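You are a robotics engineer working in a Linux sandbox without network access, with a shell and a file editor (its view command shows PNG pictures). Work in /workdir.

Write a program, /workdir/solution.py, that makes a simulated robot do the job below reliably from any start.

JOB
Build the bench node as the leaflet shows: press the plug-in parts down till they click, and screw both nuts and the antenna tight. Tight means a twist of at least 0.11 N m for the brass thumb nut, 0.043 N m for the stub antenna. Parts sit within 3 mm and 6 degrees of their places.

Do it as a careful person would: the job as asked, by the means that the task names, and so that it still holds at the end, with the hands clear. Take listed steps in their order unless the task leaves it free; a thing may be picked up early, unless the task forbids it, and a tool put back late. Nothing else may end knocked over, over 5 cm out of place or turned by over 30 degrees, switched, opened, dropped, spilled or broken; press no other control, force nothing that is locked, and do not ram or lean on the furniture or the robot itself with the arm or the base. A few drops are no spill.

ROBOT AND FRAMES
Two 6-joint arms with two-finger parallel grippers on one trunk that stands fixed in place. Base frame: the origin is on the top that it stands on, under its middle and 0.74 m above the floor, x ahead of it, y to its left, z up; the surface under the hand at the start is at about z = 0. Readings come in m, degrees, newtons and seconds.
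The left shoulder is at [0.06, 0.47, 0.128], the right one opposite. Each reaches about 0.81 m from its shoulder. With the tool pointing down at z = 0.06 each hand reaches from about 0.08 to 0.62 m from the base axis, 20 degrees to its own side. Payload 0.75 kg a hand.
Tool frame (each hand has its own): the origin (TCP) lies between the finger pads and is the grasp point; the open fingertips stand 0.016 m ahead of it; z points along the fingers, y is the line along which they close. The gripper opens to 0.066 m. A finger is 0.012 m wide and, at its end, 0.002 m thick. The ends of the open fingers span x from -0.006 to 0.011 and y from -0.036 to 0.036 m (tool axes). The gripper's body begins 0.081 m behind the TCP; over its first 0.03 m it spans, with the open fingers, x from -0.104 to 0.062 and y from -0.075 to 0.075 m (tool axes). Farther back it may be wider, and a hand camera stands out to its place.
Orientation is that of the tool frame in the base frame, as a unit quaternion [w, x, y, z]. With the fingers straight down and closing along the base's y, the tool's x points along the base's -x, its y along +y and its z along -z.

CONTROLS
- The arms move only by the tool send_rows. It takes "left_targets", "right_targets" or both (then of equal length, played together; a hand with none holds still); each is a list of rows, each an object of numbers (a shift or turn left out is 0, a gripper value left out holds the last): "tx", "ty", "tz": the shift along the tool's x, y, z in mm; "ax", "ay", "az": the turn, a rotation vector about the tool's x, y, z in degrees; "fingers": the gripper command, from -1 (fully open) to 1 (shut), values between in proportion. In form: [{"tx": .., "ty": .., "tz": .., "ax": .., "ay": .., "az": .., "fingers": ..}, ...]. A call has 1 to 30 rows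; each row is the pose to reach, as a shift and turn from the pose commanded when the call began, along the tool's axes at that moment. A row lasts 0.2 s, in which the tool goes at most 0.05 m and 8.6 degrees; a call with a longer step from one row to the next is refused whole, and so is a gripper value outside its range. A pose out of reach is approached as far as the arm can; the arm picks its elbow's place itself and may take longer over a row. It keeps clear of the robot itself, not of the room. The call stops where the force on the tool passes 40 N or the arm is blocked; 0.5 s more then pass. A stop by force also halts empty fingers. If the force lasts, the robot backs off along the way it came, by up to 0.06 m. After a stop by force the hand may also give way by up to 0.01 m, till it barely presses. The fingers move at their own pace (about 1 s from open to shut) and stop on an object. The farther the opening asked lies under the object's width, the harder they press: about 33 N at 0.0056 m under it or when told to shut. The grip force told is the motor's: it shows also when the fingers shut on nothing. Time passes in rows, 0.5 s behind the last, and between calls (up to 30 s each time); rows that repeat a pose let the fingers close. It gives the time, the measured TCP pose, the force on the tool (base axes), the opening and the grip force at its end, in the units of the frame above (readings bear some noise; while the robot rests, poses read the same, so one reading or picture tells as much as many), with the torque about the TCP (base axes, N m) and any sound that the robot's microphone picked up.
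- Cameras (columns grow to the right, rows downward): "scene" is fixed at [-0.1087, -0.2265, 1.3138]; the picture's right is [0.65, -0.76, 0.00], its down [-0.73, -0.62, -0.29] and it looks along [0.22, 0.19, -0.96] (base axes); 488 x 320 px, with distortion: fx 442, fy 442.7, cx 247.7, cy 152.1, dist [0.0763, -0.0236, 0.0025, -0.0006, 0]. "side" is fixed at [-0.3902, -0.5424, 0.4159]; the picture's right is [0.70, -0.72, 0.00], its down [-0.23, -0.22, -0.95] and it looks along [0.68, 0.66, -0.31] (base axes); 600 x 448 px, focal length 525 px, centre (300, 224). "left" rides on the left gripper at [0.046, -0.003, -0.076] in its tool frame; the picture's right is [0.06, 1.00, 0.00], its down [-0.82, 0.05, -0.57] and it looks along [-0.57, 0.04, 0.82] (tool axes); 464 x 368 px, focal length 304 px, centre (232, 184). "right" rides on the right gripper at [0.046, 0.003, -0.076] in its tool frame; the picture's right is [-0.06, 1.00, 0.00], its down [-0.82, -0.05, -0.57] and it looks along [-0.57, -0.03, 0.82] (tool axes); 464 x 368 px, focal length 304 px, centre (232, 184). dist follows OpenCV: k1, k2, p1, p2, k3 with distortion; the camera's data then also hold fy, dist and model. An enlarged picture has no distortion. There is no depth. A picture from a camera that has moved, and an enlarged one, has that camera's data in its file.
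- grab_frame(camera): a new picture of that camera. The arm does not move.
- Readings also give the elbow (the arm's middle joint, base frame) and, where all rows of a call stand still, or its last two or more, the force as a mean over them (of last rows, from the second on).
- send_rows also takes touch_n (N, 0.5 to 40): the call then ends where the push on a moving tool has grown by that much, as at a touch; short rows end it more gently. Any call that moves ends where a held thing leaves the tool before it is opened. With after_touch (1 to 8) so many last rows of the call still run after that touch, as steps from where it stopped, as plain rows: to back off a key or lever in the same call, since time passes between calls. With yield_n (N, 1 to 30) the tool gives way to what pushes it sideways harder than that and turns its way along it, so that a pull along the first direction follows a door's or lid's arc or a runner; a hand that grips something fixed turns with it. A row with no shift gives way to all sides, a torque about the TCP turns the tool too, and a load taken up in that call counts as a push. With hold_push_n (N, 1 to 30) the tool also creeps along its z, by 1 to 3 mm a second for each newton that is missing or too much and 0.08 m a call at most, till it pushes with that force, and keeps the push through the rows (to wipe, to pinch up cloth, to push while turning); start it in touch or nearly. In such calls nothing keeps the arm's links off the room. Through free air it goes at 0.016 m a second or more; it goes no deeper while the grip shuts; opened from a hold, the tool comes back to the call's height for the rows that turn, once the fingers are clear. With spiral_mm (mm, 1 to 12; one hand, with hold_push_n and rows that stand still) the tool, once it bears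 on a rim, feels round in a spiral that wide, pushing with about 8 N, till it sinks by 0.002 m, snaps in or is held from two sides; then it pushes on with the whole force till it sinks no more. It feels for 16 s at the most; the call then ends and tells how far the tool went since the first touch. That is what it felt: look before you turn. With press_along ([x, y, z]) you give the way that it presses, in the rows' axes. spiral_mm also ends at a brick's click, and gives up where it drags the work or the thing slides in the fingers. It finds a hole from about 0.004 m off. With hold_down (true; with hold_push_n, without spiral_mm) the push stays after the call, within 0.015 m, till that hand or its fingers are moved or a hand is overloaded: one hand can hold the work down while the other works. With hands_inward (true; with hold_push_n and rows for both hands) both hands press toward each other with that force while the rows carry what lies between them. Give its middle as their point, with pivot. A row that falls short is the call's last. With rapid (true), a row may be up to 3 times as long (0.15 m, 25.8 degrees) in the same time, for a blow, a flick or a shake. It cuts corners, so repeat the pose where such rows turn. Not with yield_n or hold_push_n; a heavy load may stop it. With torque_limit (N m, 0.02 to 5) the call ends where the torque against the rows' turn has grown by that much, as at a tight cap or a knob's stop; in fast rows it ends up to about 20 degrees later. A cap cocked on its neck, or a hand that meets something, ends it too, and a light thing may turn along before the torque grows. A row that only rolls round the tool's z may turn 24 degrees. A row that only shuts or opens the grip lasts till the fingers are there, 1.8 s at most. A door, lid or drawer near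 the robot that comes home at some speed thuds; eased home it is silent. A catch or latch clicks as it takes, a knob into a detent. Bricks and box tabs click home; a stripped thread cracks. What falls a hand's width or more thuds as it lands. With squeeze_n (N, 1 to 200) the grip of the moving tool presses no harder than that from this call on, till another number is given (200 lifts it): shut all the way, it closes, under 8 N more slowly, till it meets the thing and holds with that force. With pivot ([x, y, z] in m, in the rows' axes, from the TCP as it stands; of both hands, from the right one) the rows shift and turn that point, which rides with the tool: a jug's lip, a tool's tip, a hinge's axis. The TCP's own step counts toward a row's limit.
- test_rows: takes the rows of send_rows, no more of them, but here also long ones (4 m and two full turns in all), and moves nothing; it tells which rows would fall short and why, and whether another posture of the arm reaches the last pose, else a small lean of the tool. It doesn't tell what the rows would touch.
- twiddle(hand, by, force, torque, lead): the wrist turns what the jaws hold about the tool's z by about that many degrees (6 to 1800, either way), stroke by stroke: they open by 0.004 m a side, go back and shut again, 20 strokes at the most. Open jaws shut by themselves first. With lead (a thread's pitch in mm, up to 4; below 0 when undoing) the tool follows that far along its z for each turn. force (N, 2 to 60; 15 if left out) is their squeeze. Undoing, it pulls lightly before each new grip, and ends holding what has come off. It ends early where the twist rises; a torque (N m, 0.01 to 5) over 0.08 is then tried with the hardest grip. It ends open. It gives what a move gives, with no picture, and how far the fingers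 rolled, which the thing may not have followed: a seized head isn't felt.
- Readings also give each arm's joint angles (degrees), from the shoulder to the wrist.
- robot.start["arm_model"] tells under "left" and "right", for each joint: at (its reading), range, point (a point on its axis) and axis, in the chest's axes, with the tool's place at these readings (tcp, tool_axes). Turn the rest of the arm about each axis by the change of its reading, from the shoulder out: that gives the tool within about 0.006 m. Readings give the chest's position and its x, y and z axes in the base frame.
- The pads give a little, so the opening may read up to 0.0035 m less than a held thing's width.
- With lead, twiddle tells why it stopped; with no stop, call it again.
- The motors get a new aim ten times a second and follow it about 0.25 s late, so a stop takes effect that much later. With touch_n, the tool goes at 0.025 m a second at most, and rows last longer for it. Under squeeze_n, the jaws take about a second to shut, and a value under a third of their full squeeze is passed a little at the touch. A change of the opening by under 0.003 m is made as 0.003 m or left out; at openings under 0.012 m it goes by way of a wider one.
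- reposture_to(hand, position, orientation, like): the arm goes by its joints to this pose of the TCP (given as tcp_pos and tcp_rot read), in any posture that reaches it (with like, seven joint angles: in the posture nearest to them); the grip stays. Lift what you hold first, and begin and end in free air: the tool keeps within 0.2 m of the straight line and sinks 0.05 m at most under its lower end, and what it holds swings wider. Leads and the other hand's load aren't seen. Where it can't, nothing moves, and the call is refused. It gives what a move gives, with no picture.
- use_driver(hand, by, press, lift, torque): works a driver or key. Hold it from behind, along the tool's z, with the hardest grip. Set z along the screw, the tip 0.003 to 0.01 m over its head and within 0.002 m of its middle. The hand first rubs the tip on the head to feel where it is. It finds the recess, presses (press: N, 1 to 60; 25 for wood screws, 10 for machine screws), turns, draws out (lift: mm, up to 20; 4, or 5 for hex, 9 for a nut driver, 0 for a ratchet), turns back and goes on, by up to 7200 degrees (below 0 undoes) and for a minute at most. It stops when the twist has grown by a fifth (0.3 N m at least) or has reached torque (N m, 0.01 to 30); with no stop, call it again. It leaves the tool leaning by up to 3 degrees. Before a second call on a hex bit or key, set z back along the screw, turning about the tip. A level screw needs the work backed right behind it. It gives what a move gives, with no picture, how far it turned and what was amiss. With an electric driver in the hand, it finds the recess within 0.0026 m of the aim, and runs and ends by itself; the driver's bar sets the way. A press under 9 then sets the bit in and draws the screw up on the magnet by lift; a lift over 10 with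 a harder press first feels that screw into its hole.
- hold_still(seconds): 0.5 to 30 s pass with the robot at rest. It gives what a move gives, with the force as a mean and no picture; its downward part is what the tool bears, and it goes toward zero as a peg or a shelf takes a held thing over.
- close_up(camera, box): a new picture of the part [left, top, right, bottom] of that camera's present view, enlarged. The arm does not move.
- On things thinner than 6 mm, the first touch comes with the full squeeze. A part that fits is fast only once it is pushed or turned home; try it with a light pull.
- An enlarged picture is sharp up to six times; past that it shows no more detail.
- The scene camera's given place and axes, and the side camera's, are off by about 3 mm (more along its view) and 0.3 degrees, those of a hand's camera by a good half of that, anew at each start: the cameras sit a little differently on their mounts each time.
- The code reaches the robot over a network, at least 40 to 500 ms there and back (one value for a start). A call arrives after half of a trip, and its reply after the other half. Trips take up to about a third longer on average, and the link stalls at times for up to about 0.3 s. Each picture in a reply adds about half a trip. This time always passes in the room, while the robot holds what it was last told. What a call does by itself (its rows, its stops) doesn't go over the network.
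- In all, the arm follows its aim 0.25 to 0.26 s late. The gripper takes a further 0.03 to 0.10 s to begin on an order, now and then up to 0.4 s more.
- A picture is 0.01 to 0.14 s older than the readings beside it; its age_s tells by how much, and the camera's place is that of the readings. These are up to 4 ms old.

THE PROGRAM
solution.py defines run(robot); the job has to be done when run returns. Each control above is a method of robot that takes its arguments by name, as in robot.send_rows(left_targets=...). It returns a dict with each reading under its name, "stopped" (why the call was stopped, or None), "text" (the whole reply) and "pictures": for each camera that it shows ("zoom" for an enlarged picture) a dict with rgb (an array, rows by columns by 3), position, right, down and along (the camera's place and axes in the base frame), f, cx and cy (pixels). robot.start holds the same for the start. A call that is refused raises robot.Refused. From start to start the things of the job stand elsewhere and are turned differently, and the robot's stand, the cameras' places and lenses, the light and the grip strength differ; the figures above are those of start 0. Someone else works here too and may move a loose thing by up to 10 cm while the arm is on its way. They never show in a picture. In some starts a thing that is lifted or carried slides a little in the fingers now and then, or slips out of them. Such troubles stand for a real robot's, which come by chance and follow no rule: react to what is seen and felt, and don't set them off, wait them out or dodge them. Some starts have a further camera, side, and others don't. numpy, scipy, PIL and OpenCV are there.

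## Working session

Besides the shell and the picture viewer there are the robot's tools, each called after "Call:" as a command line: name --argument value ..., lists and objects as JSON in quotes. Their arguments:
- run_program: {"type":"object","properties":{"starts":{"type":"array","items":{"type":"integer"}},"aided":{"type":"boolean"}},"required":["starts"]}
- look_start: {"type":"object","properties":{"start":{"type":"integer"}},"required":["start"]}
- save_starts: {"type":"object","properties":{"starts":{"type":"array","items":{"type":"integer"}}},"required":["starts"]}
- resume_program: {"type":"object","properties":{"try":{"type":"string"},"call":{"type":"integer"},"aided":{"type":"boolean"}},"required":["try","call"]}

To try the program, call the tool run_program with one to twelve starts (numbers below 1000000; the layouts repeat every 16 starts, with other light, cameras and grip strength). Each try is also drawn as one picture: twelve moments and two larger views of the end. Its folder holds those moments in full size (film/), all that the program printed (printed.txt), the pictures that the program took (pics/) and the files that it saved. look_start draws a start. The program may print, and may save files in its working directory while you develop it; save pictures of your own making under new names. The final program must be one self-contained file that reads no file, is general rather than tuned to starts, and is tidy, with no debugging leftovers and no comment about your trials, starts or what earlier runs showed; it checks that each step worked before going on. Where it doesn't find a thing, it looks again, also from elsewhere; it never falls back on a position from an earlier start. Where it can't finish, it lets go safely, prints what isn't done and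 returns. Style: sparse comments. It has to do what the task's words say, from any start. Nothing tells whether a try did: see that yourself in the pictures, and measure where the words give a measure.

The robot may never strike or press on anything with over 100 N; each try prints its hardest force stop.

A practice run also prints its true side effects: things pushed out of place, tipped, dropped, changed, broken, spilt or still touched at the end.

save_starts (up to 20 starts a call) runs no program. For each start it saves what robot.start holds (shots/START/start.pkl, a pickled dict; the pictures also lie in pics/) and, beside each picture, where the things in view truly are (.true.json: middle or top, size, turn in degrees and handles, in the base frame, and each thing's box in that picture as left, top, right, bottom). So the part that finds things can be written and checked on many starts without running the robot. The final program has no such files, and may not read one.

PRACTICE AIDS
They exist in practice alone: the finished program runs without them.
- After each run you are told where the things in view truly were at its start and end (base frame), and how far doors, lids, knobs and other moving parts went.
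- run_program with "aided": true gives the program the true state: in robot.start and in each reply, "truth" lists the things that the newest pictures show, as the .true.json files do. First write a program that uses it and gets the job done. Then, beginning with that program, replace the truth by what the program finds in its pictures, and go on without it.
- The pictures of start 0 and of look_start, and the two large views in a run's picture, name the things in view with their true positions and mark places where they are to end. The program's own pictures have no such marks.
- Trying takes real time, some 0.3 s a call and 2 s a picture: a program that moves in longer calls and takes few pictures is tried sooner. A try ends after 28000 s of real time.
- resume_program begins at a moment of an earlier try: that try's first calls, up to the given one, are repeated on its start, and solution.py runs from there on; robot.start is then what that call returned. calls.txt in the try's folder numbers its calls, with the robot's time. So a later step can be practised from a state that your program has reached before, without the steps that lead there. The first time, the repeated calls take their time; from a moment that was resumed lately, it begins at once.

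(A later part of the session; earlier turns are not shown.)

```bash
cd /workdir && sed -n 1120,1620p solution.py
```

```text
class Thing:
    """sure: seen close up since it was last disturbed. seated: on the node. fast: home for good.

    leeway: by how much a poorer match will do, after searches that found nothing."""

    def __init__(self, kind, T=None):
        self.kind, self.T, self.origin, self.leeway = kind, T, T, 0.0
        self.sure = self.missing = self.seated = self.fast = False

    @property
    def middle(self):
        return apply(self.T, self.kind.middle)

    def solids(self):
        return moved(self.kind.solids, self.T)

    def hull(self):
        return apply(self.T, self.kind.hull)


def paint_on(grid, points, value):
    polygon = cv2.convexHull(np.round((points[:, :2] - GRID)[:, ::-1] * 16).astype(np.int32))
    cv2.fillConvexPoly(grid, polygon, float(value), cv2.LINE_8, 4)


def fixtures():
    """Heights of what stands round the work: the robot's pole and arm bases, the leaflets and the bins."""
    x, y = np.ogrid[:GRID_SIZE[0], :GRID_SIZE[1]]
    x, y = x + GRID[0], y + GRID[1]
    heights = np.clip((x - 488) * 1.9, 0, 270) + 0 * y
    heights = np.maximum(heights, np.where((x > 488) & (y > 60), 85, 0))
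    heights = np.maximum(heights, np.where(y < -470, np.clip((x - 440) * 1.9, 0, 270), 0))
    for middle, radius, height in (((0, 0), 52, 50), ((0, 0), 40, 110), ((-25, 0), 45, 600), ((60, 470), 110, 12),
                                   ((60, -470), 110, 12), ((60, 470), 75, 400), ((60, -470), 75, 400)):
        heights = np.maximum(heights, np.where(np.hypot(x - middle[0], y - middle[1]) < radius, height, 0))
    return heights.astype(np.float32)


FIXTURES = fixtures()


class Relief:
    """Heights over the bench on a 1 mm grid, widened a little for the fingers and more for the rest of the hand."""

    def __init__(self, ground, things):
        heights = np.zeros(GRID_SIZE, np.float32)
        for solid in sorted((s for thing in things for s in thing.solids()), key=lambda s: s.corners[:, 2].max()):
            paint_on(heights, solid.corners, solid.corners[:, 2].max())
        self.heights = np.maximum(heights, ground)
        self.near = cv2.dilate(np.maximum(heights, FIXTURES), cv2.getStructuringElement(cv2.MORPH_CROSS, (3, 3)))
        self.far = cv2.dilate(self.heights, np.ones((25, 25)))

    @staticmethod
    def at(grid, points):
        cell = np.clip(np.round(points[..., :2] - GRID).astype(np.int32), 0, np.array(GRID_SIZE) - 1)
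        return grid[cell[..., 0], cell[..., 1]]

    def over(self, grid, poses, points):
        """The least height of the points over the grid, for each pose."""
        P = (points @ poses[..., :3, :3].swapaxes(-1, -2) + poses[..., None, :3, 3]).astype(np.float32)
        return (P[..., 2] - self.at(grid, P)).min(-1)

    def clearance(self, poses, width, load=()):
        points = np.concatenate([BODY, finger_points(width)[::3], np.reshape(load, (-1, 3))])
        return self.over(self.far, poses, points)


def lean_of(poses):
    return np.degrees(np.arccos(np.clip(-poses[..., 2, 2], -1, 1)))


def grip_costs(arm, relief, kind, grips, poses, rise=LIFT, care=1.0, play=PLAY, slack=0.0):
    """For each pose of a thing and each grip: what taking or leaving it there costs, and the tool's pose for that.

    slack eases the margins, for a grip that has already been taken."""
    G = np.array([grip.G for grip in grips])
    tools = np.asarray(poses)[:, None, None] @ kind.symmetry[None, None] @ G[None, :, None]
    costs = np.full(tools.shape[:3], np.inf)
    n, g, s = np.nonzero((tools[..., 2, 2] < -np.cos(np.radians(61 + 4 * slack))) & (np.abs(tools[..., 2, 1]) < 0.45))
    T = tools[n, g, s]
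    q = arm.joints(T)
    room = np.min([joint_room(arm.side, v) for v in (q, arm.joints(T @ shift(z=-BACK)), arm.joints(shift(z=rise) @ T))], 0)
    cost = (np.array([grip.cost for grip in grips])[g] + care * (lean_of(T) / 45) ** 2
            + (1 + care) * np.maximum(1.8 - q[:, 2] / 30, 0) ** 2
            + 0.3 * np.square(np.maximum(1 - room / (5, 10, 15, 20, 20, 30), 0)).sum(1) + 0.1 * (q[:, 3] / 90) ** 2)
    widths = np.array([grip.width for grip in grips])[g]
    for width in set(widths):
        k = np.flatnonzero((widths == width) & (room.min(1) > 1 - slack / 2))
        fingers = np.r_[finger_points(min(width + 2 * play, WIDEST)), finger_points(width)[:36]]
        for part in np.array_split(k, len(k) // 1500 + 1):
            body = relief.over(relief.far, T[part], BODY)
            tips = relief.over(relief.near, T[part], fingers)
            extra = 0.03 * np.maximum(15 - body, 0) + 0.15 * np.maximum(2.5 - tips, 0)
            costs[n[part], g[part], s[part]] = np.where((tips > 0.9 - slack) & (body > 5 - slack), cost[part] + extra, np.inf)
    return costs, tools


def route(arm, relief, goal, width):
    """Joint postures that take the hand and its load over everything to the goal."""
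    load = apply(arm.hold, arm.load.kind.hull) if arm.load else ()
    ends, hub, best = [arm.pose, goal], np.array([270.0, 240.0 * SIDE[arm.side], 0.0]), (-np.inf, None)
    for level, pull in ((0, 0), (70, 0), (100, 0), (130, 0), (100, 40), (130, 40), (130, 90), (180, 90), (180, 160)):
        ways = [shift(*(unit((hub - T[:3, 3]) * (1, 1, 0)) * pull + Z * max(level - T[2, 3], 0))) @ T for T in ends]
        stops = [arm.q, *arm.joints(np.array(ways)), arm.joints(goal)]
        if level and arm.room(np.array(ways)).min() < 0:
            continue
        legs = []
        for a, b in zip(stops, stops[1:]):
            n = int(np.ceil(max(np.abs(b - a) / (4.5, 4.5, 5.5, 7, 7, 7.2)) - 0.02))
            legs.append([a + (b - a) * (i + 1) / n for i in range(n)])
        poses = np.array([arm.pose_at(q) for q in [stops[1]] + legs[1]])
        clear = relief.clearance(poses, width, load).min()
        if clear > best[0] + 1:
            best = clear, sum(legs, [])
        if clear > 14:
            break
    if best[0] < 0:
        raise Trouble("no clear way for the " + arm.side + " arm")
    return best[1] or [arm.q]


ATTITUDES = np.array([turn(Z * yaw) @ pose(DOWN) @ turn(Y * pitch) @ turn(X * side) for yaw in range(0, 360, 20)
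                      for pitch in (-30, -15, 0, 12, 24, 36, 50) for side in (-30, -15, 0, 15, 30)])


def viewpoints(arm, relief, point, distances, spot=(0, -0.2)):
    """Clear poses from which the camera has the point at that spot of its picture, with the lines of sight."""
    poses = np.repeat(ATTITUDES, len(distances), 0)
    rays = poses[:, :3, :3] @ arm.eye[:3, :3] @ unit(np.r_[spot, 1.0])
    sights = rays * np.tile(distances, len(ATTITUDES))[:, None]
    poses[:, :3, 3] = point - sights - poses[:, :3, :3] @ arm.eye[:3, 3]
    good = np.flatnonzero((arm.room(poses) > 3) & (rays[:, 2] < -0.5))
    good = good[relief.clearance(poses[good], WIDEST) > 25]
    return poses[good], sights[good]


def best_viewpoint(arm, relief, point, distance, bearing):
    poses, sights = viewpoints(arm, relief, point, distance * np.array([0.8, 1, 1.3, 1.7]))
    if not len(poses):
        return np.inf, arm, None
    cost = (np.degrees(np.arccos(np.clip(unit(sights) @ unit(bearing), -1, 1))) / 12 + np.abs(poses[:, 2, 1])
            + 3 * np.abs(np.log(norm(sights, axis=1) / distance)) + np.abs(arm.joints(poses) - arm.q).max(1) / 80)
    return cost.min(), arm, poses[cost.argmin()]


def free_spots(relief, anchors, radius):
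    """Near each anchor, the place with the most bare bench round it."""
    room = cv2.distanceTransform((relief.heights[::5, ::5] < 0.5).astype(np.uint8), cv2.DIST_L2, 5) * 5
    places = np.stack(np.indices(room.shape), -1) * 5.0 + GRID
    merit = np.where(room > radius + 10, np.minimum(room, radius + 55), -np.inf)
    return [places[np.unravel_index((merit - 0.35 * norm(places - a, axis=-1)).argmax(), room.shape)] for a in anchors]


def stages(relief, kind):
    """Poses in which a thing may be put down to be taken anew, with their costs."""
    anchors = [(240, 0), (310, 0), (270, -120), (270, 120), (300, -260), (300, 260)]
    found = []
    for x, y in {tuple(spot) for spot in free_spots(relief, np.array(anchors), kind.radius)}:
        for R, cost in kind.lies:
            for yaw in (0,) if kind.round and abs(R[2, 2]) > 0.99 else range(0, 360, 30):
                if cost is not None:
                    found.append((kind.resting(rot(Z * yaw) @ R, x, y), cost))
    return np.array([T for T, _ in found]), np.array([cost for _, cost in found])


def site_costs(arms, poses):
    """How awkward the work on the node is, for each pose of the chassis: the tool has to stand upright over it."""
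    places = np.array([(x, y, z) for x, y in STUDS + ((-45, 20), (44, -15), (44, 13)) for z in (45, 115)])
    tools = np.tile(pose(DOWN), (len(poses), len(places), 1, 1))
    tools[..., :3, 3] = places @ poses[:, :3, :3].swapaxes(1, 2) + poses[:, None, :3, 3]
    costs = []
    for arm in arms:
        q = arm.joints(tools)
        room = joint_room(arm.side, q)[..., :5]
        cost = np.square(np.maximum(1 - room / (9, 10, 15, 20, 20), 0)).sum(-1) + np.maximum(2.2 - q[..., 2] / 30, 0) ** 2
        costs.append(np.where(room.min(-1) > 1.5, cost, np.inf).reshape(len(poses), -1, 2).max(2))
    return np.min(costs, 0).mean(1)


def sites(arms, relief, chassis):
    """Free places for the chassis, the best first, and their costs."""
    room = cv2.distanceTransform((relief.heights < 0.5).astype(np.uint8), cv2.DIST_L2, 5)
    poses = np.array([shift(x, y) @ spin for spin in spins(24) for x in range(110, 421, 15) for y in range(-360, 361, 15)])
    footprint = np.array([(x, y, 0) for x in np.linspace(-68, 68, 11) for y in np.linspace(-40, 40, 7)])
    spare = relief.over(-room, poses, footprint)
    poses, spare = poses[spare > 10], spare[spare > 10]
    turned = np.abs(wrap(np.degrees(np.arctan2(poses[:, 1, 0], poses[:, 0, 0])) - heading(chassis.T[:3, 0])))
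    costs = (site_costs(arms, poses) + np.maximum(1 - spare / 35, 0) + turned / 200
             + norm(poses[:, :2, 3] - chassis.T[:2, 3], axis=1) / 300)
    best = np.argsort(costs)[:300]
    return poses[best], costs[best]


def plan_carry(arms, relief, thing, direct, shunned, must_stage=False):
    """The arm, the grip and the tool's pose that begin the cheapest way to the goal, and the stage it ends at, if any.

    direct holds the cost of reaching the goal for each arm and grip; shunned, the grips that came to nothing."""
    kind, hop = thing.kind, 1.2

    def table(arm, poses):
        costs, tools = grip_costs(arm, relief, kind, kind.grips, poses)
        for failed in (tool for other, tool in shunned if other is arm):
            alike = np.einsum("...ij,ij", tools[..., :3, :3], failed[:3, :3]) > 2.9
            costs[alike] += 2.0 * (norm(tools[alike][:, :3, 3] - failed[:3, 3], axis=1) < 25)
        return costs, tools

    start = [table(arm, [thing.T]) for arm in arms]
    take, leave = np.array([costs[0].min(1) for costs, _ in start]), direct
    if must_stage or (take + leave).min() > hop + 0.5:
        poses, extra = stages(relief, kind)
        stage = np.stack([np.concatenate([table(arm, part)[0].min(2) for part in np.array_split(poses, 8)]) for arm in arms], 1)
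        extra = extra + hop + norm(poses[:, :2, 3] - thing.T[:2, 3], axis=1) / 1000
        for _ in range(4):
            onward = stage + ((stage + leave).min((1, 2)) + extra)[:, None, None]
            leave = np.minimum(direct, onward.min(0))
        if must_stage:
            leave, direct = onward.min(0), direct + np.inf
    if not np.isfinite((take + leave).min()):
        raise NoGrip(thing)
    a, g = np.unravel_index((take + leave).argmin(), take.shape)
    tool = start[a][1][0, g, start[a][0][0, g].argmin()]
    return arms[a], kind.grips[g], tool, None if direct[a, g] <= leave[a, g] else poses[onward[:, a, g].argmin()]


def plan_nudge(arms, with_it, without, thing):
    """The arm, the tool's first pose and the direction of a push with the shut fingertips toward free room, if there is one."""
    hull, middle, tips = thing.hull(), thing.middle, finger_points(2)
    room = cv2.distanceTransform((without.heights < hull[:, 2].min() + 3).astype(np.uint8), cv2.DIST_L2, 5)
    best = np.inf, None
    for way, behind in itertools.product((spin[:3, 0] for spin in spins(18)), (4, 8, 14)):
        spare = Relief.at(room, middle + way * np.linspace(10, NUDGE, 5)[:, None]) - thing.kind.radius
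        tools = ATTITUDES.copy()
        tools[:, :3, 3] = middle + way * (((hull - middle) @ way).min() - behind) - tools[:, :3, :3] @ TIPS
        tools[:, 2, 3] += hull[:, 2].min() + np.clip(0.4 * np.ptp(hull[:, 2]), 3, 4.5) - middle[2]
        stops = np.array([tools @ shift(z=-BACK), tools, shift(*way * NUDGE) @ tools])
        clear = (with_it.over(with_it.near, tools, tips) > 1) & (with_it.over(with_it.far, stops, BODY).min(0) > 5)
        clear &= without.over(without.near, np.array([shift(*way * k * NUDGE / 5) @ tools for k in range(6)]), tips[:36]).min(0) > 1
        cost = ((lean_of(tools) / 45) ** 2 + behind / 20 + norm(middle + way * NUDGE - CENTRE) / 60
                - min(spare.min(), 0) / 8 - min(spare[-1], 25) / 20)
        for arm in arms:
            costs = np.where(clear & (arm.room(stops).min(0) > 1), cost, np.inf)
            if costs.min() < best[0]:
                best = costs.min(), (arm, tools[costs.argmin()], way)
    return best[1]


# ---------------------------------------------------------------- calibration

TIP = shift(z=16)
OFFSET_DOUBT = np.array([1.5, 1.0, 1.0, 4.0, 4.0, 4.0, 0.2, 0.2, 0.1])


def calibrate_eye(arm, enough):
    """Find the camera's true place on the hand from the open fingertips in its picture."""
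    picture, _, width = arm.snap(np.tile(arm.camera["rgb"].shape[1::-1], 2) * (0.2, 0.1, 0.8, 0.7))
    view, fingers = View(picture, arm.eye, arm.bench), moved(finger_solids(width), inv(TIP))
    found = max((fit([view], fingers, shift(*start) @ TIP, (24, 16, 10, 6, 4, 3, 3), loose=(2, 2, 3, 0.2, 0.2, 0.2), prior=TIP)
                 for start in itertools.product((-2, 2), (-1.5, 1.5), (-3, 3))), key=lambda f: f.support)
    if found.support > enough:
        arm.eye, arm.lean = TIP @ inv(found.T) @ arm.eye, np.zeros(3)
    return found.support > enough


def adjust_offsets(arms, sightings, board):
    """Joint offsets, turns of the cameras about the fingertips and a level pose of the board that fit all sightings."""
    stiff = np.diag(1 / np.r_[OFFSET_DOUBT, OFFSET_DOUBT, 1e3, 1e3, 1e3] ** 2)
    slack = np.diag(np.square([0.3, 0.3, 0.4, 0.25, 0.25, 0.06]))
    for width in (1e5, 1e4, 300, 40, 15, 15):
        H, misfits = stiff.copy(), []
        g = -stiff @ np.r_[arms[0].offsets, arms[0].lean, arms[1].offsets, arms[1].lean, 0, 0, 0]
        for arm, q, seen, spread in sightings:
            tool = arm.pose_at(q)
            T, tip = tool @ arm.eye @ seen, tool @ TIP
            miss = np.r_[board[:3, 3] - T[:3, 3], rotvec(board @ inv(T))]
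            J, k = np.zeros((6, 21)), 9 * arms.index(arm)
            J[:, k:k + 6], J[:, 18:] = jacobian(arm.side, q + arm.offsets, T[:3, 3]), -np.eye(6)[:, [0, 1, 5]]
            J[:, k + 6:k + 9] = np.r_[np.radians(np.cross(tip[:3, :3].T, T[:3, 3] - tip[:3, 3])).T, tip[:3, :3]]
            W = np.linalg.inv(spread + slack)
            misfits.append(miss @ W @ miss)
            W /= 1 + misfits[-1] / width
            H, g = H + J.T @ W @ J, g + J.T @ W @ miss
        step = np.linalg.solve(H, g)
        for arm, own in zip(arms, step[:18].reshape(2, 9)):
            arm.offsets, arm.lean = arm.offsets + own[:6], arm.lean + own[6:]
            arm.eye = TIP @ turn(own[6:]) @ inv(TIP) @ arm.eye
        board = shift(*step[18:20]) @ board @ turn(Z * step[20])
    return board, np.median(misfits)


# ---------------------------------------------------------------- finding things

ON_BENCH = (6, 6, 1.5, 0.7, 0.7, 8)
ASKEW = (20, 20, 12, 12, 12, 15)
CHROMA, STAND = hue(tone(COLOUR))[:, :2], PAINT["slate"]


def solids_of(things):
    return [solid for thing in things for solid in thing.solids()]


def strange(view, solids):
    """What is neither bench nor finger nor one of the solids, at half the size."""
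    known = np.maximum(view.cover(solids, 0.5), view.cover(view.blockers, 0.5))
    return np.clip(1 - 2 * view.paints[0], 0, 1) * (1 - grown(known, int(4 / view.pixel(view.onto(view.centre, 10.0)) / 2) + 1))


def spots(views, kind, known, count):
    """Places where a kind's paint stands alone and no known thing explains it, each with a view that shows it well."""
    solids, found = solids_of(known), []
    for view in views:
        places = view.onto(np.stack(np.meshgrid(*(np.arange(0.5, n - 1, 2) for n in view.size)), -1), 10.0)
        similar = norm(CHROMA - CHROMA[kind.paint], axis=1)
        alike = view.cover(solids, 0.5, lambda solid: solid.paint != STAND and similar[solid.paint] < 0.35)
        on_stand, on_part = (grown(view.cover(solids, 0.5, lambda solid: (solid.paint == STAND) == way), 2) for way in (1, 0))
        tinted = np.where(on_stand, view.paints[kind.paint] * (1 - view.paints[STAND]), view.paints[similar < 0.15].max(0))
        share = tinted * (1 - view.paints[0]) * (1 - 0.6 * on_part) * (1 - grown(np.maximum(alike, 1 - view.free(0.5)), 2))
        size = kind.radius / view.pixel(view.onto(view.centre, 10.0)) / 2
        outer, inner = (cv2.boxFilter(strange(view, solids), -1, (int(size * k),) * 2, normalize=False) for k in (3.4, 2.0))
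        crowded = (outer - inner) / (7.5 * size ** 2)
        merit = cv2.GaussianBlur(share, (0, 0), 0.45 * size, borderType=cv2.BORDER_CONSTANT) / (1 + (crowded / 0.2) ** 2)
        peaks = (merit >= maximum_filter(merit, int(size) + 2)) & (merit > 0.04) & (Relief.at(FIXTURES, places) < 25)
        found += [(value, view, place) for value, place in zip(merit[peaks], places[peaks])]
    best = []
    for _, view, place in sorted(found, key=lambda spot: -spot[0]):
        near = [other is view for other, at in best if norm(place - at) < kind.radius + 5]
        if len(near) < 2 and not any(near):
            best.append((view, place))
    return best[:count]


def peg_spots(views, kind, known):
    """Where a round part would be on each free peg, with the view that has it farthest from the fingers and the rim."""
    places = [apply(block.T, (x, 0, 8 + kind.middle[2])) for block in known if block.kind is PEGS and kind.round for x in PEG_XS]
    places = [at for at in places if all(norm((at - thing.middle)[:2]) > 10 for thing in known if thing.kind.round)]
    rooms = [cv2.distanceTransform(np.pad(view.free(0.5), 1).astype(np.uint8), cv2.DIST_L2, 3) for view in views]

    def room(n, at):
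        u, v = np.clip(views[n].project(at) / 2 + 1, 0, np.array(rooms[n].shape[::-1]) - 1).astype(int)
        return rooms[n][v, u]

    choices = [(max(range(len(views)), key=lambda n: room(n, at)), at) for at in places if views]
    return [(views[n], at) for n, at in choices if room(n, at) > 3]


def guesses(eye, kind, place, level, tilts):
    """The ways in which a thing may lie with its middle on the line of sight to a place."""
    for tilt, R in itertools.product(tilts, kind.attitudes):
        T = kind.resting(R @ rot(tilt), 0, 0, level)
        middle = apply(T, kind.middle)
        yield shift(*eye + (place - eye) * (middle[2] - eye[2]) / (place[2] - eye[2]) - middle) @ T


def level_at(solids, place):
    """The height of the broad top that would bear a thing at a place."""
    return max((s.corners[:, 2].max() for s in solids if np.ptp(s.corners[:, :2], axis=0).max() > 9
                and np.isfinite(cast([s], place + 200 * Z, -Z[None])[0][0])), default=0.0)


def recognise(view, kind, place, reach, known, askew=False):
    """The best fit of a kind that shows near a place, on the bench or on a known thing, and perhaps leaning."""
    eye, solids, small = view.T[:3, 3], solids_of(known), kind.radius < 40
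    levels = {0.0, REST_TOP} if kind is COMPUTER else {0.0}
    if small:
        levels = {3 * round(level_at(solids, place + 12 * way) / 3) for way in (0 * Z, X, -X, Y, -Y)}

    def tried(level, tilts, loose):
        found = identify(view, kind, list(guesses(eye, kind, place, level, tilts)), reach, loose)
        middle, own, step = apply(found.T, kind.middle), view.cover(moved(kind.solids, found.T), 0.5), int(2 / view.pixel(place)) + 1
        ring = grown(own, 2 * step) > grown(own, step)
        found.score -= strange(view, solids)[ring].mean() if ring.any() else 1
        if small:
            found.score -= 0.12 * (abs(level - level_at(solids, middle)) > 3)
            found.score -= 0.04 * max(abs(apply(found.T, kind.hull)[:, 2].min() - level) - 5, 0)
        found.score -= any(other.kind is kind and norm((other.middle - middle)[:2]) < kind.radius for other in known)
        return found

    found = max((tried(level, [0 * Z], ON_BENCH) for level in levels), key=lambda f: f.score)
    if askew and found.support < 0.72:
        other = max((tried(level, [0 * Z, X * 20, X * -20, Y * 20, Y * -20], ASKEW) for level in {0.0, level_at(solids, place)}),
                    key=lambda f: f.score)
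        found = other if other.score > found.score + 0.08 else found
    return found


def sightings(views, kind, known, count=10, askew=False, plain=1.35):
    """Where a kind may be, the likeliest first. A score over plain ends the search."""
    leads = [(*spot, 0.7 * kind.radius + 3, askew and n < 3) for n, spot in enumerate(spots(views, kind, known, count))]
    fits = []
    for view, place, reach, leaning in leads[:2] + [(*spot, 6, False) for spot in peg_spots(views, kind, known)] + leads[2:]:
        fits.append(recognise(view, kind, place, reach, known, leaning))
        if fits[-1].score > plain:
            break
    return sorted(fits, key=lambda f: -f.score)


def clutter(views, known):
    """Heights to keep clear of, where the views show neither bare bench nor a known thing."""
    x, y = np.meshgrid(*(np.arange(0, n, 3) + 1 + start for n, start in zip(GRID_SIZE, GRID)), indexing="ij")
    seen, bare = np.zeros((2, *x.shape))
    for view in views:
        at = view.project(np.stack([x, y, 0 * x], -1)).astype(np.float32) / 2
        shown, odd = (cv2.remap(m, at, None, cv2.INTER_NEAREST) for m in (view.free(0.5), strange(view, solids_of(known))))
        seen, bare = seen + shown, bare + shown * (odd < 0.5)
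    heights = np.where(seen == 0, 60, 40 * (bare < 0.4 * seen)).astype(np.float32)
    return cv2.resize(cv2.morphologyEx(heights, cv2.MORPH_OPEN, np.ones((3, 3))), GRID_SIZE[::-1], interpolation=cv2.INTER_NEAREST)


# ---------------------------------------------------------------- the bench

CELLS = np.array([(x, y, 0.0) for x in range(-70, 481, 25) for y in range(-570, 456, 25)])
WORK_AREA = (CELLS[:, 0] > 25) & (CELLS[:, 1] > -475) & (CELLS[:, 1] < 345)


def outlooks(arm, relief):
    """Poses high over the bench, and which of its cells each of them shows well."""
    view = View(arm.camera, arm.eye, arm.bench, finger_solids(WIDEST))
    free = cv2.erode(view.free(), np.ones((35, 35)), borderValue=0) > 0
    found = [viewpoints(arm, relief, np.array([x, y * SIDE[arm.side], 0.0]), np.array([360.0]))
             for x in (140, 260, 380) for y in (-60, 80, 220, 360)]
    poses = np.concatenate([poses[unit(sights)[:, 2] < -0.9] for poses, sights in found])

    def shown(T):
        u, v = np.clip(view.project(apply(inv(T), CELLS)), 0, view.size - 1).astype(int).T
        rays = CELLS - (T @ arm.eye)[:3, 3]
        return free[v, u] & (norm(rays, axis=1) < np.minimum(-1.27 * rays[:, 2], 470))

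    return poses, np.array([shown(T) for T in poses])


class Bench:
    """What is known of the things, and the moving and looking that keeps it true."""

    def __init__(self, robot):
        self.arms = [Arm(robot, "right"), Arm(robot, "left")]
        self.ground, self.working, self.looks = np.maximum(FIXTURES, 60), None, 0
        self.things = [Thing(kind) for kind in (COMPUTER, REST, CONTROLLER, CHASSIS, PEGS, REST, RADIO, GREEN, ORANGE,
                                                NUT, NUT, FAN, COOLER, ANTENNA, SPACER, SPACER)]
        self.chassis = self.the(CHASSIS)
        self.chassis.seated = True

    def the(self, kind):
        return next(thing for thing in self.things if thing.kind is kind)

    def standing(self, *but):
        but = [*but, *(arm.load for arm in self.arms)]
        return [thing for thing in self.things if thing.T is not None and thing not in but
                and not (self.chassis if thing.seated else thing).missing]

    def relief(self, *but):
        lost = any(thing.missing for thing in self.things)
        return Relief(np.maximum(self.ground, 60 * lost), self.standing(*but))

    def over_node(self, point):
        return self.chassis.T is not None and (np.abs(apply(inv(self.chassis.T), point)[:2]) < (66, 38)).all()

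    def aboard(self):
        """The chassis and what is fitted to it or lies on it."""
        return [thing for thing in self.things if thing.seated or thing in self.standing() and self.over_node(thing.middle)]

    def node(self, *but):
        """What is aboard, as one kind."""
        but = [*but, *(arm.load for arm in self.arms)]
        return Kind("node", "metal", moved(solids_of(t for t in self.aboard() if t not in but), inv(self.chassis.T)))

    def round_about(self, thing):
        """Solids that may hide parts of the thing."""
        return solids_of(t for t in self.standing(thing) if norm(t.middle - thing.middle) < t.kind.radius + thing.kind.radius + 15)

    def place(self, thing, T):
        """Set a thing's pose; the node moves as one."""
        for other in self.aboard() if thing is self.chassis else ():
            if other is not thing:
                other.T = T @ np.linalg.inv(thing.T) @ other.T
        thing.T = T

    def park(self, arm):
        home = pose(rot(Z * -20 * SIDE[arm.side]) @ DOWN, (300, 440 * SIDE[arm.side], 200))
        arm.follow(route(arm, self.relief(), home, WIDEST), None if arm.load else WIDEST)

    def travel(self, arm, T):
        if self.working is not arm:
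            self.park(self.arms[self.arms[0] is arm])
            self.working = arm
        arm.follow(route(arm, self.relief(), T, arm.width if arm.load else WIDEST), None if arm.load else WIDEST)

    def sweep(self, wanted):
        """Views from above, each of the most that is wanted and still unseen."""
        relief, wanted = self.relief(), wanted * (Relief.at(FIXTURES, CELLS) == 0)
        choices = [(arm, *outlooks(arm, relief)) for arm in self.arms if not arm.load]
        for _ in range(12):
            gains = [shown @ wanted * ((1 if arm is self.working else 0.6) - np.abs(arm.joints(poses) - arm.q).max(1) / 1000)
                     for arm, poses, shown in choices]
            a = np.argmax([gain.max() for gain in gains])
            (arm, poses, shown), n = choices[a], gains[a].argmax()
            if shown[n] @ wanted < 1.5:
                return
            self.travel(arm, poses[n])
            wanted = wanted * ~shown[n]
            yield arm.panorama()
```

```bash
cd /workdir && sed -n 1620,2193p solution.py
```

```text
    def spot_board(self, level):
        """Find the computer board roughly, before the arms are calibrated."""
        best = Fit(np.eye(4))
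        for view in self.sweep(WORK_AREA * (0.3 + np.exp(-(norm(CELLS - CENTRE, axis=1) / 200) ** 2))):
            best = max([best, *sightings([view], COMPUTER, [], 2, True)], key=lambda f: f.score)
            if best.score > 0.9:
                break
        if best.support < 0.5:
            raise Trouble("the computer board is nowhere in sight")
        return COMPUTER.resting(rot(Z * heading(best.T[:3, 0])), *apply(best.T, COMPUTER.middle)[:2], level)

    def calibrate(self, level):
        """Learn the joints' offsets and the cameras' places from looks at the computer board; tells whether they agree."""
        board, seen, centre, misfit = self.the(COMPUTER), [], shift(*COMPUTER.middle), np.inf
        board.T = self.spot_board(level)
        for arm in self.arms:
            visited, eyed = [], False
            poses, sights = viewpoints(arm, self.relief(), board.middle, np.array([230, 330, 440]))
            q = arm.joints(poses)
            for n in range(10 if len(poses) else 0):
                novelty = np.min([norm((q - v) * (1.5, 2, 1.5, 1, 1.3, 0.5), axis=1) for v in visited], 0) if n else 0
                self.travel(arm, poses[(novelty - 0.15 * np.abs(q - arm.q).max(1) - 80 * unit(sights)[:, 2]).argmax()])
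                visited.append(arm.q)
                eyed = eyed or calibrate_eye(arm, 0.84 - 0.06 * n)
                count = sum(s[0] is arm for s in seen)
                view = arm.look(board.hull(), 45 if count < 2 else 14)
                found = search(view, COMPUTER, [board.T @ turn(Z * a) for a in ((-8, 0, 8) if count < 2 else (0,))],
                               50 if count < 2 else 15, ASKEW)
                found = refine([view], COMPUTER, found.T, 1.5, ASKEW)
                if eyed and found.support > 0.55:
                    seen.append((arm, arm.q, inv(view.T) @ found.T @ centre, found.spread))
                    middle, misfit = adjust_offsets(self.arms, seen, board.T @ centre)
                    board.T = middle @ inv(centre)
                    if count == 5:
                        break
                    poses, sights = viewpoints(arm, self.relief(), board.middle, np.array([230, 330, 440]))
                    q = arm.joints(poses)
        return len(seen) > 8 and misfit < 13

    def survey(self):
        """Find all things, and take whatever else lies on the bench for an obstacle."""
        board = self.the(COMPUTER)
        if board.T[2, 3] > REST_TOP:
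            self.the(REST).T = REST.resting(board.T[:3, :3], *apply(board.T, -5 * X)[:2])
        views = list(self.sweep(1.0 * WORK_AREA))
        for thing in self.things:
            if thing.T is None:
                found = sightings(views, thing.kind, self.standing(), askew=thing.kind is CONTROLLER)[:1]
                thing.T = found[0].T if found and found[0].score > 0.7 else None
        self.ground = np.maximum(FIXTURES, clutter(views, self.standing()))

    def inspect(self, thing, kind, known, place, enough):
        """Look close up at a place, each time from another side; tells whether the thing is there."""
        self.looks += 1
        relief, bearing = self.relief(), rot(Z * 137 * self.looks) @ rot(X * 20) @ -Z
        choices = [best_viewpoint(arm, relief, place, 170 + 1.5 * kind.radius, bearing) for arm in self.arms if not arm.load]
        _, arm, T = min(choices, key=lambda choice: choice[0] + 2 * (choice[1] is not self.working))
        if T is None:
            return False
        self.travel(arm, T)
        view = arm.look(place[None], 1.2 * kind.radius + 20)
        found = recognise(view, kind, place, 16, known, thing is not self.chassis)
        if found.score > enough - thing.leeway and found.support > 0.58 - thing.leeway / 4:
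            self.place(thing, found.T)
            thing.sure, thing.missing = True, False
        return thing.sure

    def find(self, thing):
        """Look for a thing where it was, then round there, then all over the bench."""
        whole = thing is self.chassis and thing.T is not None
        kind = self.node() if whole else thing.kind
        known = self.standing(*self.aboard() if whole else [thing])
        last = CENTRE if thing.T is None else apply(thing.T, kind.middle)
        if thing.T is not None and any(self.inspect(thing, kind, known, last, enough) for enough in (1.15, 1.05)):
            return
        thing.missing = True
        for radius, enough in ((150, 1.1), (1000, 1.0), (1000, 0.8)):
            views = list(self.sweep(1.0 * (norm((CELLS - last)[:, :2], axis=1) < radius)))
            for found in sightings(views, kind, known, askew=thing is not self.chassis, plain=2.5 - enough)[:3]:
                if found.score > 0.5 - thing.leeway and self.inspect(thing, kind, known, apply(found.T, kind.middle), enough):
                    return
        thing.leeway = min(thing.leeway + 0.2, 0.4)
        raise Trouble("the " + thing.kind.name + " is nowhere in sight")

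    def check(self, arm, thing, doubt):
        """Correct a loose thing's pose from a new picture; tells whether that shows it there."""
        view, others = arm.look(thing.hull(), doubt + 3), self.round_about(thing)
        found = locate(view, thing.kind, thing.T, doubt, ON_BENCH, others, thing.T)
        if found.support < 0.7:
            other = locate(view, thing.kind, found.T, 3, (6, 6, 4, 4, 4, 8), others, thing.T)
            found = other if other.support > found.support + 0.06 else found
        if found.support > 0.6 and found.length > 15:
            self.place(thing, found.T)
        return found.support > 0.6

    def check_node(self, arm, doubt, but=None):
        """The same for the node as a whole, which stands level on the bench."""
        T, node = self.chassis.T, self.node(but)
        view = arm.look(np.r_[self.chassis.hull(), but.hull()] if but else self.chassis.hull(), doubt + 3)
        prior = pose(rot(Z * heading(T[:3, 0])), (*T[:2, 3], 0))
        found = locate(view, node, T, doubt, (doubt, doubt, 0.8, 0.3, 0.3, doubt / 2), but.solids() if but else (), prior)
        if found.support > 0.58 and found.length > 60:
            self.place(self.chassis, found.T)
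        return found.support > 0.58 and found.length > 60

    def check_hold(self, arm):
        """Correct where the load sits in the fingers, which let it slide along the pads and turn between them."""
        kind, tool = arm.load.kind, arm.pose
        view = arm.look(apply(tool @ arm.hold, kind.hull), 6)
        view.blockers = view.blockers[:4]

        def tried(slide, doubt):
            return refine([view], kind, tool @ slide @ arm.hold, doubt, (doubt, 0.3, doubt * 0.6, 0.7, 2 * doubt, 0.7), axes=tool)

        found = tried(np.eye(4), 1.2)
        if found.support < 0.72:
            slid = (tried(shift(*PAD + (x, 0, z)) @ turn(Y * a) @ shift(*-PAD), 2.2)
                    for a in (0, -9, 9) for z in (0, 4) for x in (0, -4, 4))
            better = [f for f in slid if f.support > found.support + 0.11 and f.support * f.length > found.support * found.length]
            found = max(better, key=lambda f: f.support ** 2 * f.length, default=found)
        if found.support > 0.5:
            arm.hold = inv(tool) @ found.T
        arm.load.T = tool @ arm.hold
        return found.support > 0.5


# ---------------------------------------------------------------- fitting a part

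ROLL = 170.0
SPOTS = np.stack(np.meshgrid(*[np.arange(-3, 3.1, 0.25)] * 2), -1)


class Fitting:
    """A part's way from over its seat to being fast in it."""

    def __init__(self, bench, arm, step, thing, tool):
        self.bench, self.arm, self.step, self.thing = bench, arm, step, thing
        self.turned, self.clicks = inv(self.seat) @ tool @ arm.hold, arm.clicks
        self.belief = (1 + norm(SPOTS, axis=2) ** 2) ** -2.5

    @property
    def clicked(self):
        return self.arm.clicks > self.clicks

    @property
    def seat(self):
        return self.bench.the(self.step.base).T @ self.step.seat

    @property
    def foot(self):
        """Where the part first meets its seat, in the tool's frame."""
        return apply(self.arm.hold @ inv(self.turned), self.step.foot)

    @property
    def offset(self):
        return apply(inv(self.seat) @ self.arm.pose, self.foot) - self.step.foot

    def part(self, height, aside=(0, 0)):
        return self.seat @ shift(*aside, height) @ self.turned

    def tool(self, height, aside=(0, 0)):
        return self.part(height, aside) @ inv(self.arm.hold)

    def look(self, doubt):
        """A board hides the node, which was looked at before taking it."""
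        self.bench.check_hold(self.arm)
        return self.step.kind in BOARDS or self.bench.check_node(self.arm, doubt)

    def approach(self):
        arm, bench, depth = self.arm, self.bench, self.step.depth
        if self.step.kind not in BOARDS:
            eye, load = pose(self.tool(0)[:3, :3]) @ arm.eye, apply(arm.hold, self.thing.kind.hull)
            ray = eye[:3, :3] @ unit(np.array([0, -0.36, 1]))
            ways = np.array([pose(self.tool(0)[:3, :3], apply(self.seat, Z * depth) - ray * distance - eye[:3, 3])
                             for distance in (135, 150, 125, 170, 190)] + [self.tool(depth + 25)])
            good = (arm.room(ways) > 0) & (bench.relief().clearance(ways, arm.width, load) > 4)
            bench.travel(arm, ways[good.argmax() if good.any() else -1])
            if not self.look(8) and not bench.check_node(arm, 20):
                bench.chassis.sure = False
                raise Trouble("the node is not where it was")
        bench.travel(arm, self.tool(depth + 20))
        if self.step.kind in BOARDS:
            self.look(0)
        arm.move(self.tool(depth + 6), 6)
        self.look(2.5)

    def peck(self, tries):
        """Touch down lightly where the opening is likeliest; tells whether the part seems to enter."""
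        arm, depth = self.arm, self.step.depth
        aside = SPOTS.reshape(-1, 2)[cv2.GaussianBlur(self.belief, (0, 0), 2.5).argmax()]
        arm.poise(self.tool(depth, aside), self.foot, 0.4)
        for _ in range(3):
            arm.dip(min(self.offset[2] - depth + 3.3, 4.5), self.foot)
            if self.offset[2] < depth - self.step.give / 2 - 0.7:
                break
        self.look(2.5)
        self.belief *= np.where(norm(SPOTS - self.offset[:2], axis=2) < 0.9, 0.2, 1)
        aside, sunk = norm(self.offset[:2]), depth - self.offset[2]
        if self.step.forces is CLICK:
            return sunk > 0.4 and aside < 2.5 or sunk > -0.4 - 0.3 * tries and aside < 1.6
        return sunk > self.step.give / 2 and aside < (4 if self.step.kind in BOARDS else 2.5)

    def press(self, point, forces):
        """Press harder and harder till it clicks, or the hand slips aside."""
        start = apply(self.arm.pose, point)
        for force in forces:
            if not self.clicked and norm((apply(self.arm.pose, point) - start)[:2]) < 3:
                self.arm.push(force, point)
        self.arm.push(0, point)

    def lower(self):
        """Bring a part that has entered down to its seat; tells whether it went in."""
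        arm, step = self.arm, self.step
        start = self.offset[2]
        for height in np.linspace(start, max(step.drop, 2.5), int(start / 12) + 2)[1:] if start > 7 else ():
            arm.move(self.tool(height), 3, free=False)
            if self.offset[2] > height + 3:
                break
        if step.forces:
            arm.dip(min(self.offset[2], 3) + 1.5, self.foot)
            point = apply(arm.hold, (-15, 0, 0)) if step.kind in BOARDS else self.foot
            self.press(point, step.forces[:2])
            if step.forces[2:] and not self.clicked and self.offset[2] < step.depth - 1.2:
                self.press(point, step.forces[2:])
        return self.clicked or self.offset[2] < step.depth - 2.2

    def unwind(self):
        self.arm.roll(-ROLL - self.arm.aim[5], int((self.arm.aim[5] + ROLL) / 23) + 2)

    def regrip(self, height):
        """Turn the open hand back and take the part anew, as low as the board allows."""
        arm, bench, thing = self.arm, self.bench, self.thing
        self.unwind()
        thing.T = self.part(height)
        bench.chassis.sure = bench.check_node(arm, 4, thing)
        point = apply(self.seat, thing.kind.grips[0].point + Z * max(height - 2.5, -1))
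        goal = pose(swing(arm.pose[:3, 2], -self.seat[:3, 2]) @ arm.pose[:3, :3], point) @ shift(*-AXLE)
        miss = arm.miss(goal, AXLE)
        if norm(miss[:2]) > 1.2 or not -4 < miss[2] < 1.5:
            arm.poise(goal, AXLE, 0.6, 6)
        arm.settle(goal, AXLE)
        arm.fingers(0)
        if abs(arm.width + 1.5 - thing.kind.grips[0].width) > 3:
            raise Trouble("the fingers missed the " + thing.kind.name)
        arm.load, arm.hold = thing, inv(arm.pose) @ self.part(height)

    def screw(self, caught=np.inf):
        """Quick strokes till the twist rises, then a slow one that has to meet more than the twist asked for.

        A first stroke that leaves the part higher than caught is undone; tells whether the thread took."""
        arm, step, snug = self.arm, self.step, False
        for n in range(18):
            pace = 2.5 if snug else np.interp(step.twist, (0.04, 0.1), (8, 12))
            arm.push(12 if snug or self.offset[2] < 2 else 7, self.foot)
            span = min(ROLL - arm.aim[5], 30 * pace)
            resisted = arm.roll(span, int(span / pace - 0.01) + 1, torque_limit=step.twist * (1.45 if snug else 0.55))
            height, drag = self.offset[2], self.seat[:3, :3] @ (self.offset * (1, 1, 0))
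            if snug and resisted and height > step.home:
                raise Trouble("the " + self.thing.kind.name + " is tight but seems high")
            # Fingers that slid far down may be rubbing on the board.
            if snug and resisted and height > -2:
                self.thing.fast = True
                return True
            arm.push(0, self.foot)
            if n == 0 and height > caught:
                self.unwind()
                return False
            arm.let_go(3)
            self.bench.place(self.bench.chassis, shift(*drag) @ self.bench.chassis.T)
            snug = resisted
            self.regrip(max(height, 0))
        raise Trouble("the " + self.thing.kind.name + " doesn't get tight")

    def tamp(self):
        """Press on the part with the shut fingertips."""
        arm, top = self.arm, apply(self.thing.T @ inv(self.turned), self.step.top)
        tool = pose(swing(arm.pose[:3, 2], -Z) @ arm.pose[:3, :3], top) @ shift(*-TIPS)
        arm.move(shift(z=12) @ tool, opening=0)
        arm.poise(shift(z=2) @ tool, TIPS, 1.0, 5)
        arm.dip(2 - arm.miss(tool, TIPS)[2], TIPS)
        try:
            self.press(TIPS, (15, 23, 29, 34, 39) if self.step.forces is CLICK else self.step.forces)
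        except Trouble as trouble:
            print(trouble)
        self.leave()

    def leave(self):
        if self.arm.load:
            self.arm.let_go(2)
        self.thing.T = self.part(0)
        self.arm.move(self.arm.pose @ shift(z=-BACK), 8)
        self.arm.fingers(WIDEST)

    def height(self):
        """How high over its seat the part is seen. If it isn't seen there, it counts as loose again."""
        bench, thing = self.bench, self.thing
        node_seen = thing.kind is not CONTROLLER and bench.check_node(self.arm, 5, thing)
        view, others = self.arm.look(thing.hull(), 4 + self.step.depth / 2), bench.round_about(thing)
        found = max((refine([view], thing.kind, T, 1.5, (0.5, 0.5, 2, 1.5, 1.5, 1.5), others) if node_seen
                     else locate(view, thing.kind, T, 4, (2, 2, 2, 1.5, 1.5, 1.5), others, T)
                     for T in map(self.part, np.arange(0, self.step.depth + 1, 2.5))), key=lambda f: f.support)
        points = np.array([self.step.foot, self.step.top])
        off = apply(inv(self.seat) @ found.T @ inv(self.turned), points) - points
        if found.support < 0.6 or norm(off[0, :2]) > (4.5 if thing.kind in BOARDS else 3):
            thing.seated = thing.sure = False
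            raise Trouble("the " + thing.kind.name + " is not on its seat")
        thing.T = self.part(max(off[0, 2], 0))
        return off[:, 2].max()

    def insert(self):
        """Bring the held part to its seat and home."""
        arm, step, thing = self.arm, self.step, self.thing
        self.approach()
        for n in range(8):
            thing.seated = self.peck(n)
            if thing.seated:
                thing.seated = self.screw(step.depth - step.give + 0.4 + 0.3 * n) if step.twist else self.lower()
            if thing.seated:
                break
            arm.dip(self.offset[2] - step.depth - 4.5, self.foot, free=True)
        else:
            raise Trouble("the " + thing.kind.name + " found no way into its seat")
        self.leave()
        self.finish()

    def finish(self):
        """From over a seated part: see whether it is home, and if not, make it so."""
        arm, step, thing = self.arm, self.step, self.thing
        if not (thing.fast or self.clicked):
            height = self.height()
            if step.twist:
                arm.hold = inv(arm.pose @ shift(z=BACK)) @ self.part(0)
                arm.move(self.tool(max(height, 0) + 4), 6, thing.kind.grips[0].width + 7)
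                self.regrip(max(height, 0))
                self.screw()
                self.leave()
            elif step.forces is CLICK or height > step.home:
                if step.forces:
                    self.tamp()
                if not self.clicked and self.height() > step.home:
                    thing.seated = thing.sure = False
                    raise Trouble("the " + thing.kind.name + " doesn't go home")
        thing.T, thing.fast = self.part(0), True


# ---------------------------------------------------------------- the job

class Job(Bench):
    def confirm(self, thing, seen):
        if not seen:
            thing.sure = False
            raise Trouble("the " + thing.kind.name + " is not where it was")

    def pick(self, arm, thing, grip, tool):
        G = inv(thing.T) @ tool
        self.travel(arm, tool @ shift(z=-BACK))
        self.confirm(thing, self.check(arm, thing, 12))
        relief = self.relief(thing)
        opening = next((w for w in np.minimum(grip.width + np.array([20, 13]), grip.widest)
                        if relief.over(relief.near, thing.T @ G, finger_points(w + 2)) > 0.5), grip.width + 2 * PLAY)
        arm.move(thing.T @ G @ shift(z=-16), opening=opening)
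        self.check(arm, thing, 2)
        thing.origin, thing.sure = thing.T, False
        arm.move(shift(z=4) @ thing.T @ G, 6)
        arm.poise(thing.T @ G, PAD, 0.7, 7)
        arm.settle(thing.T @ G, PAD)
        if not -3 < arm.miss(thing.T @ G)[2] < 4:
            raise Trouble("the fingers can't get level with the " + thing.kind.name)
        arm.fingers(0)
        if abs(arm.width + 1.5 - grip.width) > 4:
            raise Trouble("the fingers missed the " + thing.kind.name)
        hold, point = inv(arm.pose) @ thing.T, apply(G @ inv(grip.G), grip.point)
        R = swing(hold[:3, :3] @ G[:3, 1], Y) @ hold[:3, :3]
        arm.load, arm.hold = thing, pose(R, apply(hold, point) * (1, 0, 1) - R @ point)
        arm.move(shift(z=LIFT) @ arm.pose, 8)
        self.check_hold(arm)

    def put(self, arm, poses, extra=0.0):
        """Put the load down in the best of the given poses."""
        thing = arm.load
        costs, tools = grip_costs(arm, self.relief(), thing.kind, [arm.grip], poses, slack=2.0)
        costs = costs + np.reshape(extra, (-1, 1, 1))
        if not np.isfinite(costs.min()):
            raise Trouble("the " + thing.kind.name + " can't be put down there")
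        goal = tools.reshape(-1, 4, 4)[costs.argmin()] @ arm.hold
        self.travel(arm, shift(z=LIFT) @ goal @ inv(arm.hold))
        self.check_hold(arm)
        tool = goal @ inv(arm.hold)
        arm.move(shift(z=6) @ tool, free=False)
        for _ in range(6):
            height = -arm.miss(tool)[2]
            arm.dip(min(max(height, 0) + 1.5, 5))
            if height + arm.miss(tool)[2] < 0.5 * min(max(height, 0) + 1.5, 5):
                break
        arm.let_go(PLAY)
        thing.T = shift(*-arm.miss(tool)[:2]) @ goal
        arm.move(arm.pose @ shift(z=-BACK), 8)
        arm.fingers(WIDEST)
        thing.sure = self.check(arm, thing, 8)

    def nudge(self, thing):
        """Push a thing into the open or, if no finger gets at it, the node away from it."""
        pushed = self.aboard() if thing is self.chassis else [thing]
        plan = plan_nudge(self.arms, self.relief(), self.relief(*pushed), thing)
        if plan is None and thing is self.chassis:
            raise Trouble("the fingers find no room to work")
        if plan is None:
            return self.nudge(self.chassis)
        arm, tool, way = plan
        self.travel(arm, tool @ shift(z=-BACK))
        thing.sure = self.chassis.sure = False
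        arm.move(tool @ shift(z=-12), opening=0)
        arm.move(tool, 4, free=False)
        arm.settle(tool, TIPS)
        arm.move(shift(*way * NUDGE) @ tool, 4, free=False)
        self.place(thing, shift(*way * (NUDGE - 8)) @ thing.T)
        arm.move(shift(*way * -5) @ arm.pose @ shift(z=-BACK), 8)
        arm.fingers(WIDEST)

    def recover(self):
        """Bring the hands clear and put back what they hold."""
        cover = self.the(CONTROLLER)
        if cover.seated and not cover.fast:
            cover.seated = cover.sure = False
        for arm in self.arms:
            thing = arm.load
            if thing:
                arm.fingers(0)
                if arm.width < 1:
                    arm.load, thing.T = None, thing.kind.resting(np.eye(3), *apply(arm.pose, PAD)[:2])
                    thing.missing = not thing.seated
                elif thing.seated and thing is not self.chassis:
                    arm.let_go(2)
            if self.relief().clearance(arm.pose, arm.width) < 25:
                self.chassis.sure = False
                ways = [shift(z=LIFT) @ arm.pose, arm.pose @ shift(z=-BACK)][::1 if arm.load else -1]
                if not arm.load:
                    arm.fingers(min(arm.width + 6, WIDEST))
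                arm.move(max(ways, key=lambda T: min(arm.room(T), 0)), 8)
            if arm.load:
                self.check_hold(arm)
                poses, extra = stages(self.relief(), thing.kind)
                self.put(arm, [thing.origin, *poses], [np.inf if self.over_node(thing.origin[:3, 3]) else 0, *extra + 2])
                thing.sure = False

    def shift_chassis(self, shunned):
        """Move the chassis to where the arms can work on it."""
        relief = self.relief(self.chassis)
        poses, extra = sites(self.arms, relief, self.chassis)
        leave = np.array([(grip_costs(arm, relief, CHASSIS, CHASSIS.grips, poses)[0][..., 0] + 3 * extra[:, None]).min(0)
                          for arm in self.arms])
        arm, grip, tool, stage = plan_carry(self.arms, relief, self.chassis, leave - leave.min(), shunned)
        shunned.append((arm, tool))
        self.pick(arm, self.chassis, grip, tool)
        self.put(arm, *(([stage], 0) if stage is not None else (poses, 3 * extra)))
        shunned.pop()

    def seat_costs(self, arm, step, relief, grips, slack=0.0):
        goal = self.the(step.base).T @ step.seat
        costs, tools = grip_costs(arm, relief, step.kind, grips, [shift(z=step.drop) @ goal], step.depth + 25, 4.0, 2.0, slack)
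        tools = shift(z=-step.drop) @ tools
        if step.twist:
            costs += np.abs(arm.joints(tools)[..., 5] + 150) / 200
            costs[lean_of(tools) > 4] = np.inf
        return costs[0], tools[0]

    def carry(self, step, thing, shunned):
        """Take the part to its seat or to a stage on the way there."""
        relief = self.relief(thing)
        ends = [self.seat_costs(arm, step, relief, step.kind.grips) for arm in self.arms]
        direct, thing.sure = np.array([costs.min(1) for costs, _ in ends]), False
        if not np.isfinite(direct.min()):
            raise NoGrip(self.chassis)
        hides_node = step.kind in BOARDS and thing in self.aboard()
        arm, grip, tool, stage = plan_carry(self.arms, relief, thing, direct, shunned, hides_node)
        if stage is None and step.kind in BOARDS:
            costs, tools = (table[step.kind.grips.index(grip)] for table in ends[self.arms.index(arm)])
            for height, doubt in ((60, 10), (12, 6)):
                T = shift(z=step.depth + height) @ tools[costs.argmin()]
                if arm.room(T) > 0:
                    self.travel(arm, T)
                    self.confirm(self.chassis, self.check_node(arm, doubt))
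        shunned.append((arm, tool))
        self.pick(arm, thing, grip, tool)
        if stage is None:
            costs, tools = self.seat_costs(arm, step, self.relief(), [arm.grip], 2.2)
            if not np.isfinite(costs.min()):
                raise Trouble("the " + thing.kind.name + " sits badly in the fingers")
            Fitting(self, arm, step, thing, tools[0, costs.argmin()]).insert()
        else:
            self.put(arm, [stage])
            shunned.pop()

    def return_to(self, step, thing):
        """Go back to a part that is on its seat but not yet home."""
        ends = [self.seat_costs(arm, step, self.relief(thing), step.kind.grips, 1.0) for arm in self.arms]
        a = np.argmin([costs.min() for costs, _ in ends])
        arm, (costs, tools) = self.arms[a], ends[a]
        if not np.isfinite(costs.min()):
            raise Trouble("no hand gets at the " + thing.kind.name)
        g, s = np.unravel_index(costs.argmin(), costs.shape)
        self.travel(arm, tools[g, s] @ shift(z=-BACK))
        self.confirm(self.chassis, self.check_node(arm, 10, thing))
        arm.hold = inv(step.kind.grips[g].G)
        Fitting(self, arm, step, thing, tools[g, s]).finish()

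    def threaded(self, step, thing):
        """Whether a round part stands on its stud."""
        off = apply(inv(self.the(step.base).T @ step.seat), thing.middle) - thing.kind.middle
        upright = (thing.T @ thing.kind.symmetry)[:, 2, 2].max() > 0.97
        return thing.kind.round and upright and norm(off[:2]) < 6 and abs(off[2]) < step.depth + 2

    def advance(self, step, thing, shunned):
        """Do the next thing that this step needs."""
        if not (thing.sure or thing.seated):
            self.find(thing)
        elif not self.chassis.sure:
            self.find(self.chassis)
        elif thing.seated or self.threaded(step, thing):
            thing.seated = True
            self.return_to(step, thing)
        elif step is STEPS[0] and site_costs(self.arms, self.chassis.T[None])[0] > 1.2:
            self.shift_chassis(shunned)
        else:
            self.carry(step, thing, shunned)

    def persist(self, action, tries):
        """Repeat an action till it tells that it is done, clearing up after each trouble."""
        tidy = True
        for _ in range(tries):
            try:
                if not tidy:
                    self.recover()
                tidy = True
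                if action():
                    return True
            except Exception as trouble:
                print(trouble)
                tidy = False
        return False

    def prepare(self):
        for arm in self.arms:
            self.park(arm)
        self.working = None
        any(self.calibrate(level) for level in (REST_TOP, REST_TOP, 0.0, REST_TOP))
        self.survey()
        return True

    def fit(self, step):
        thing, shunned = next(thing for thing in self.things if thing.kind is step.kind and not thing.fast), []

        def attempt():
            try:
                self.advance(step, thing, shunned)
            except NoGrip as stuck:
                self.nudge(stuck.thing)
            return thing.fast

        return self.persist(attempt, 30)

    def retire(self):
        self.recover()
        for arm in sorted(self.arms, key=lambda arm: arm is not self.working):
            self.park(arm)
        return True


def run(robot):
    job = Job(robot)
    left = list(itertools.dropwhile(job.fit, STEPS)) if job.persist(job.prepare, 3) else STEPS
    job.persist(job.retire, 4)
    print("Not fitted: " + ", ".join(step.kind.name for step in left) if left else "The bench node is built.")
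```

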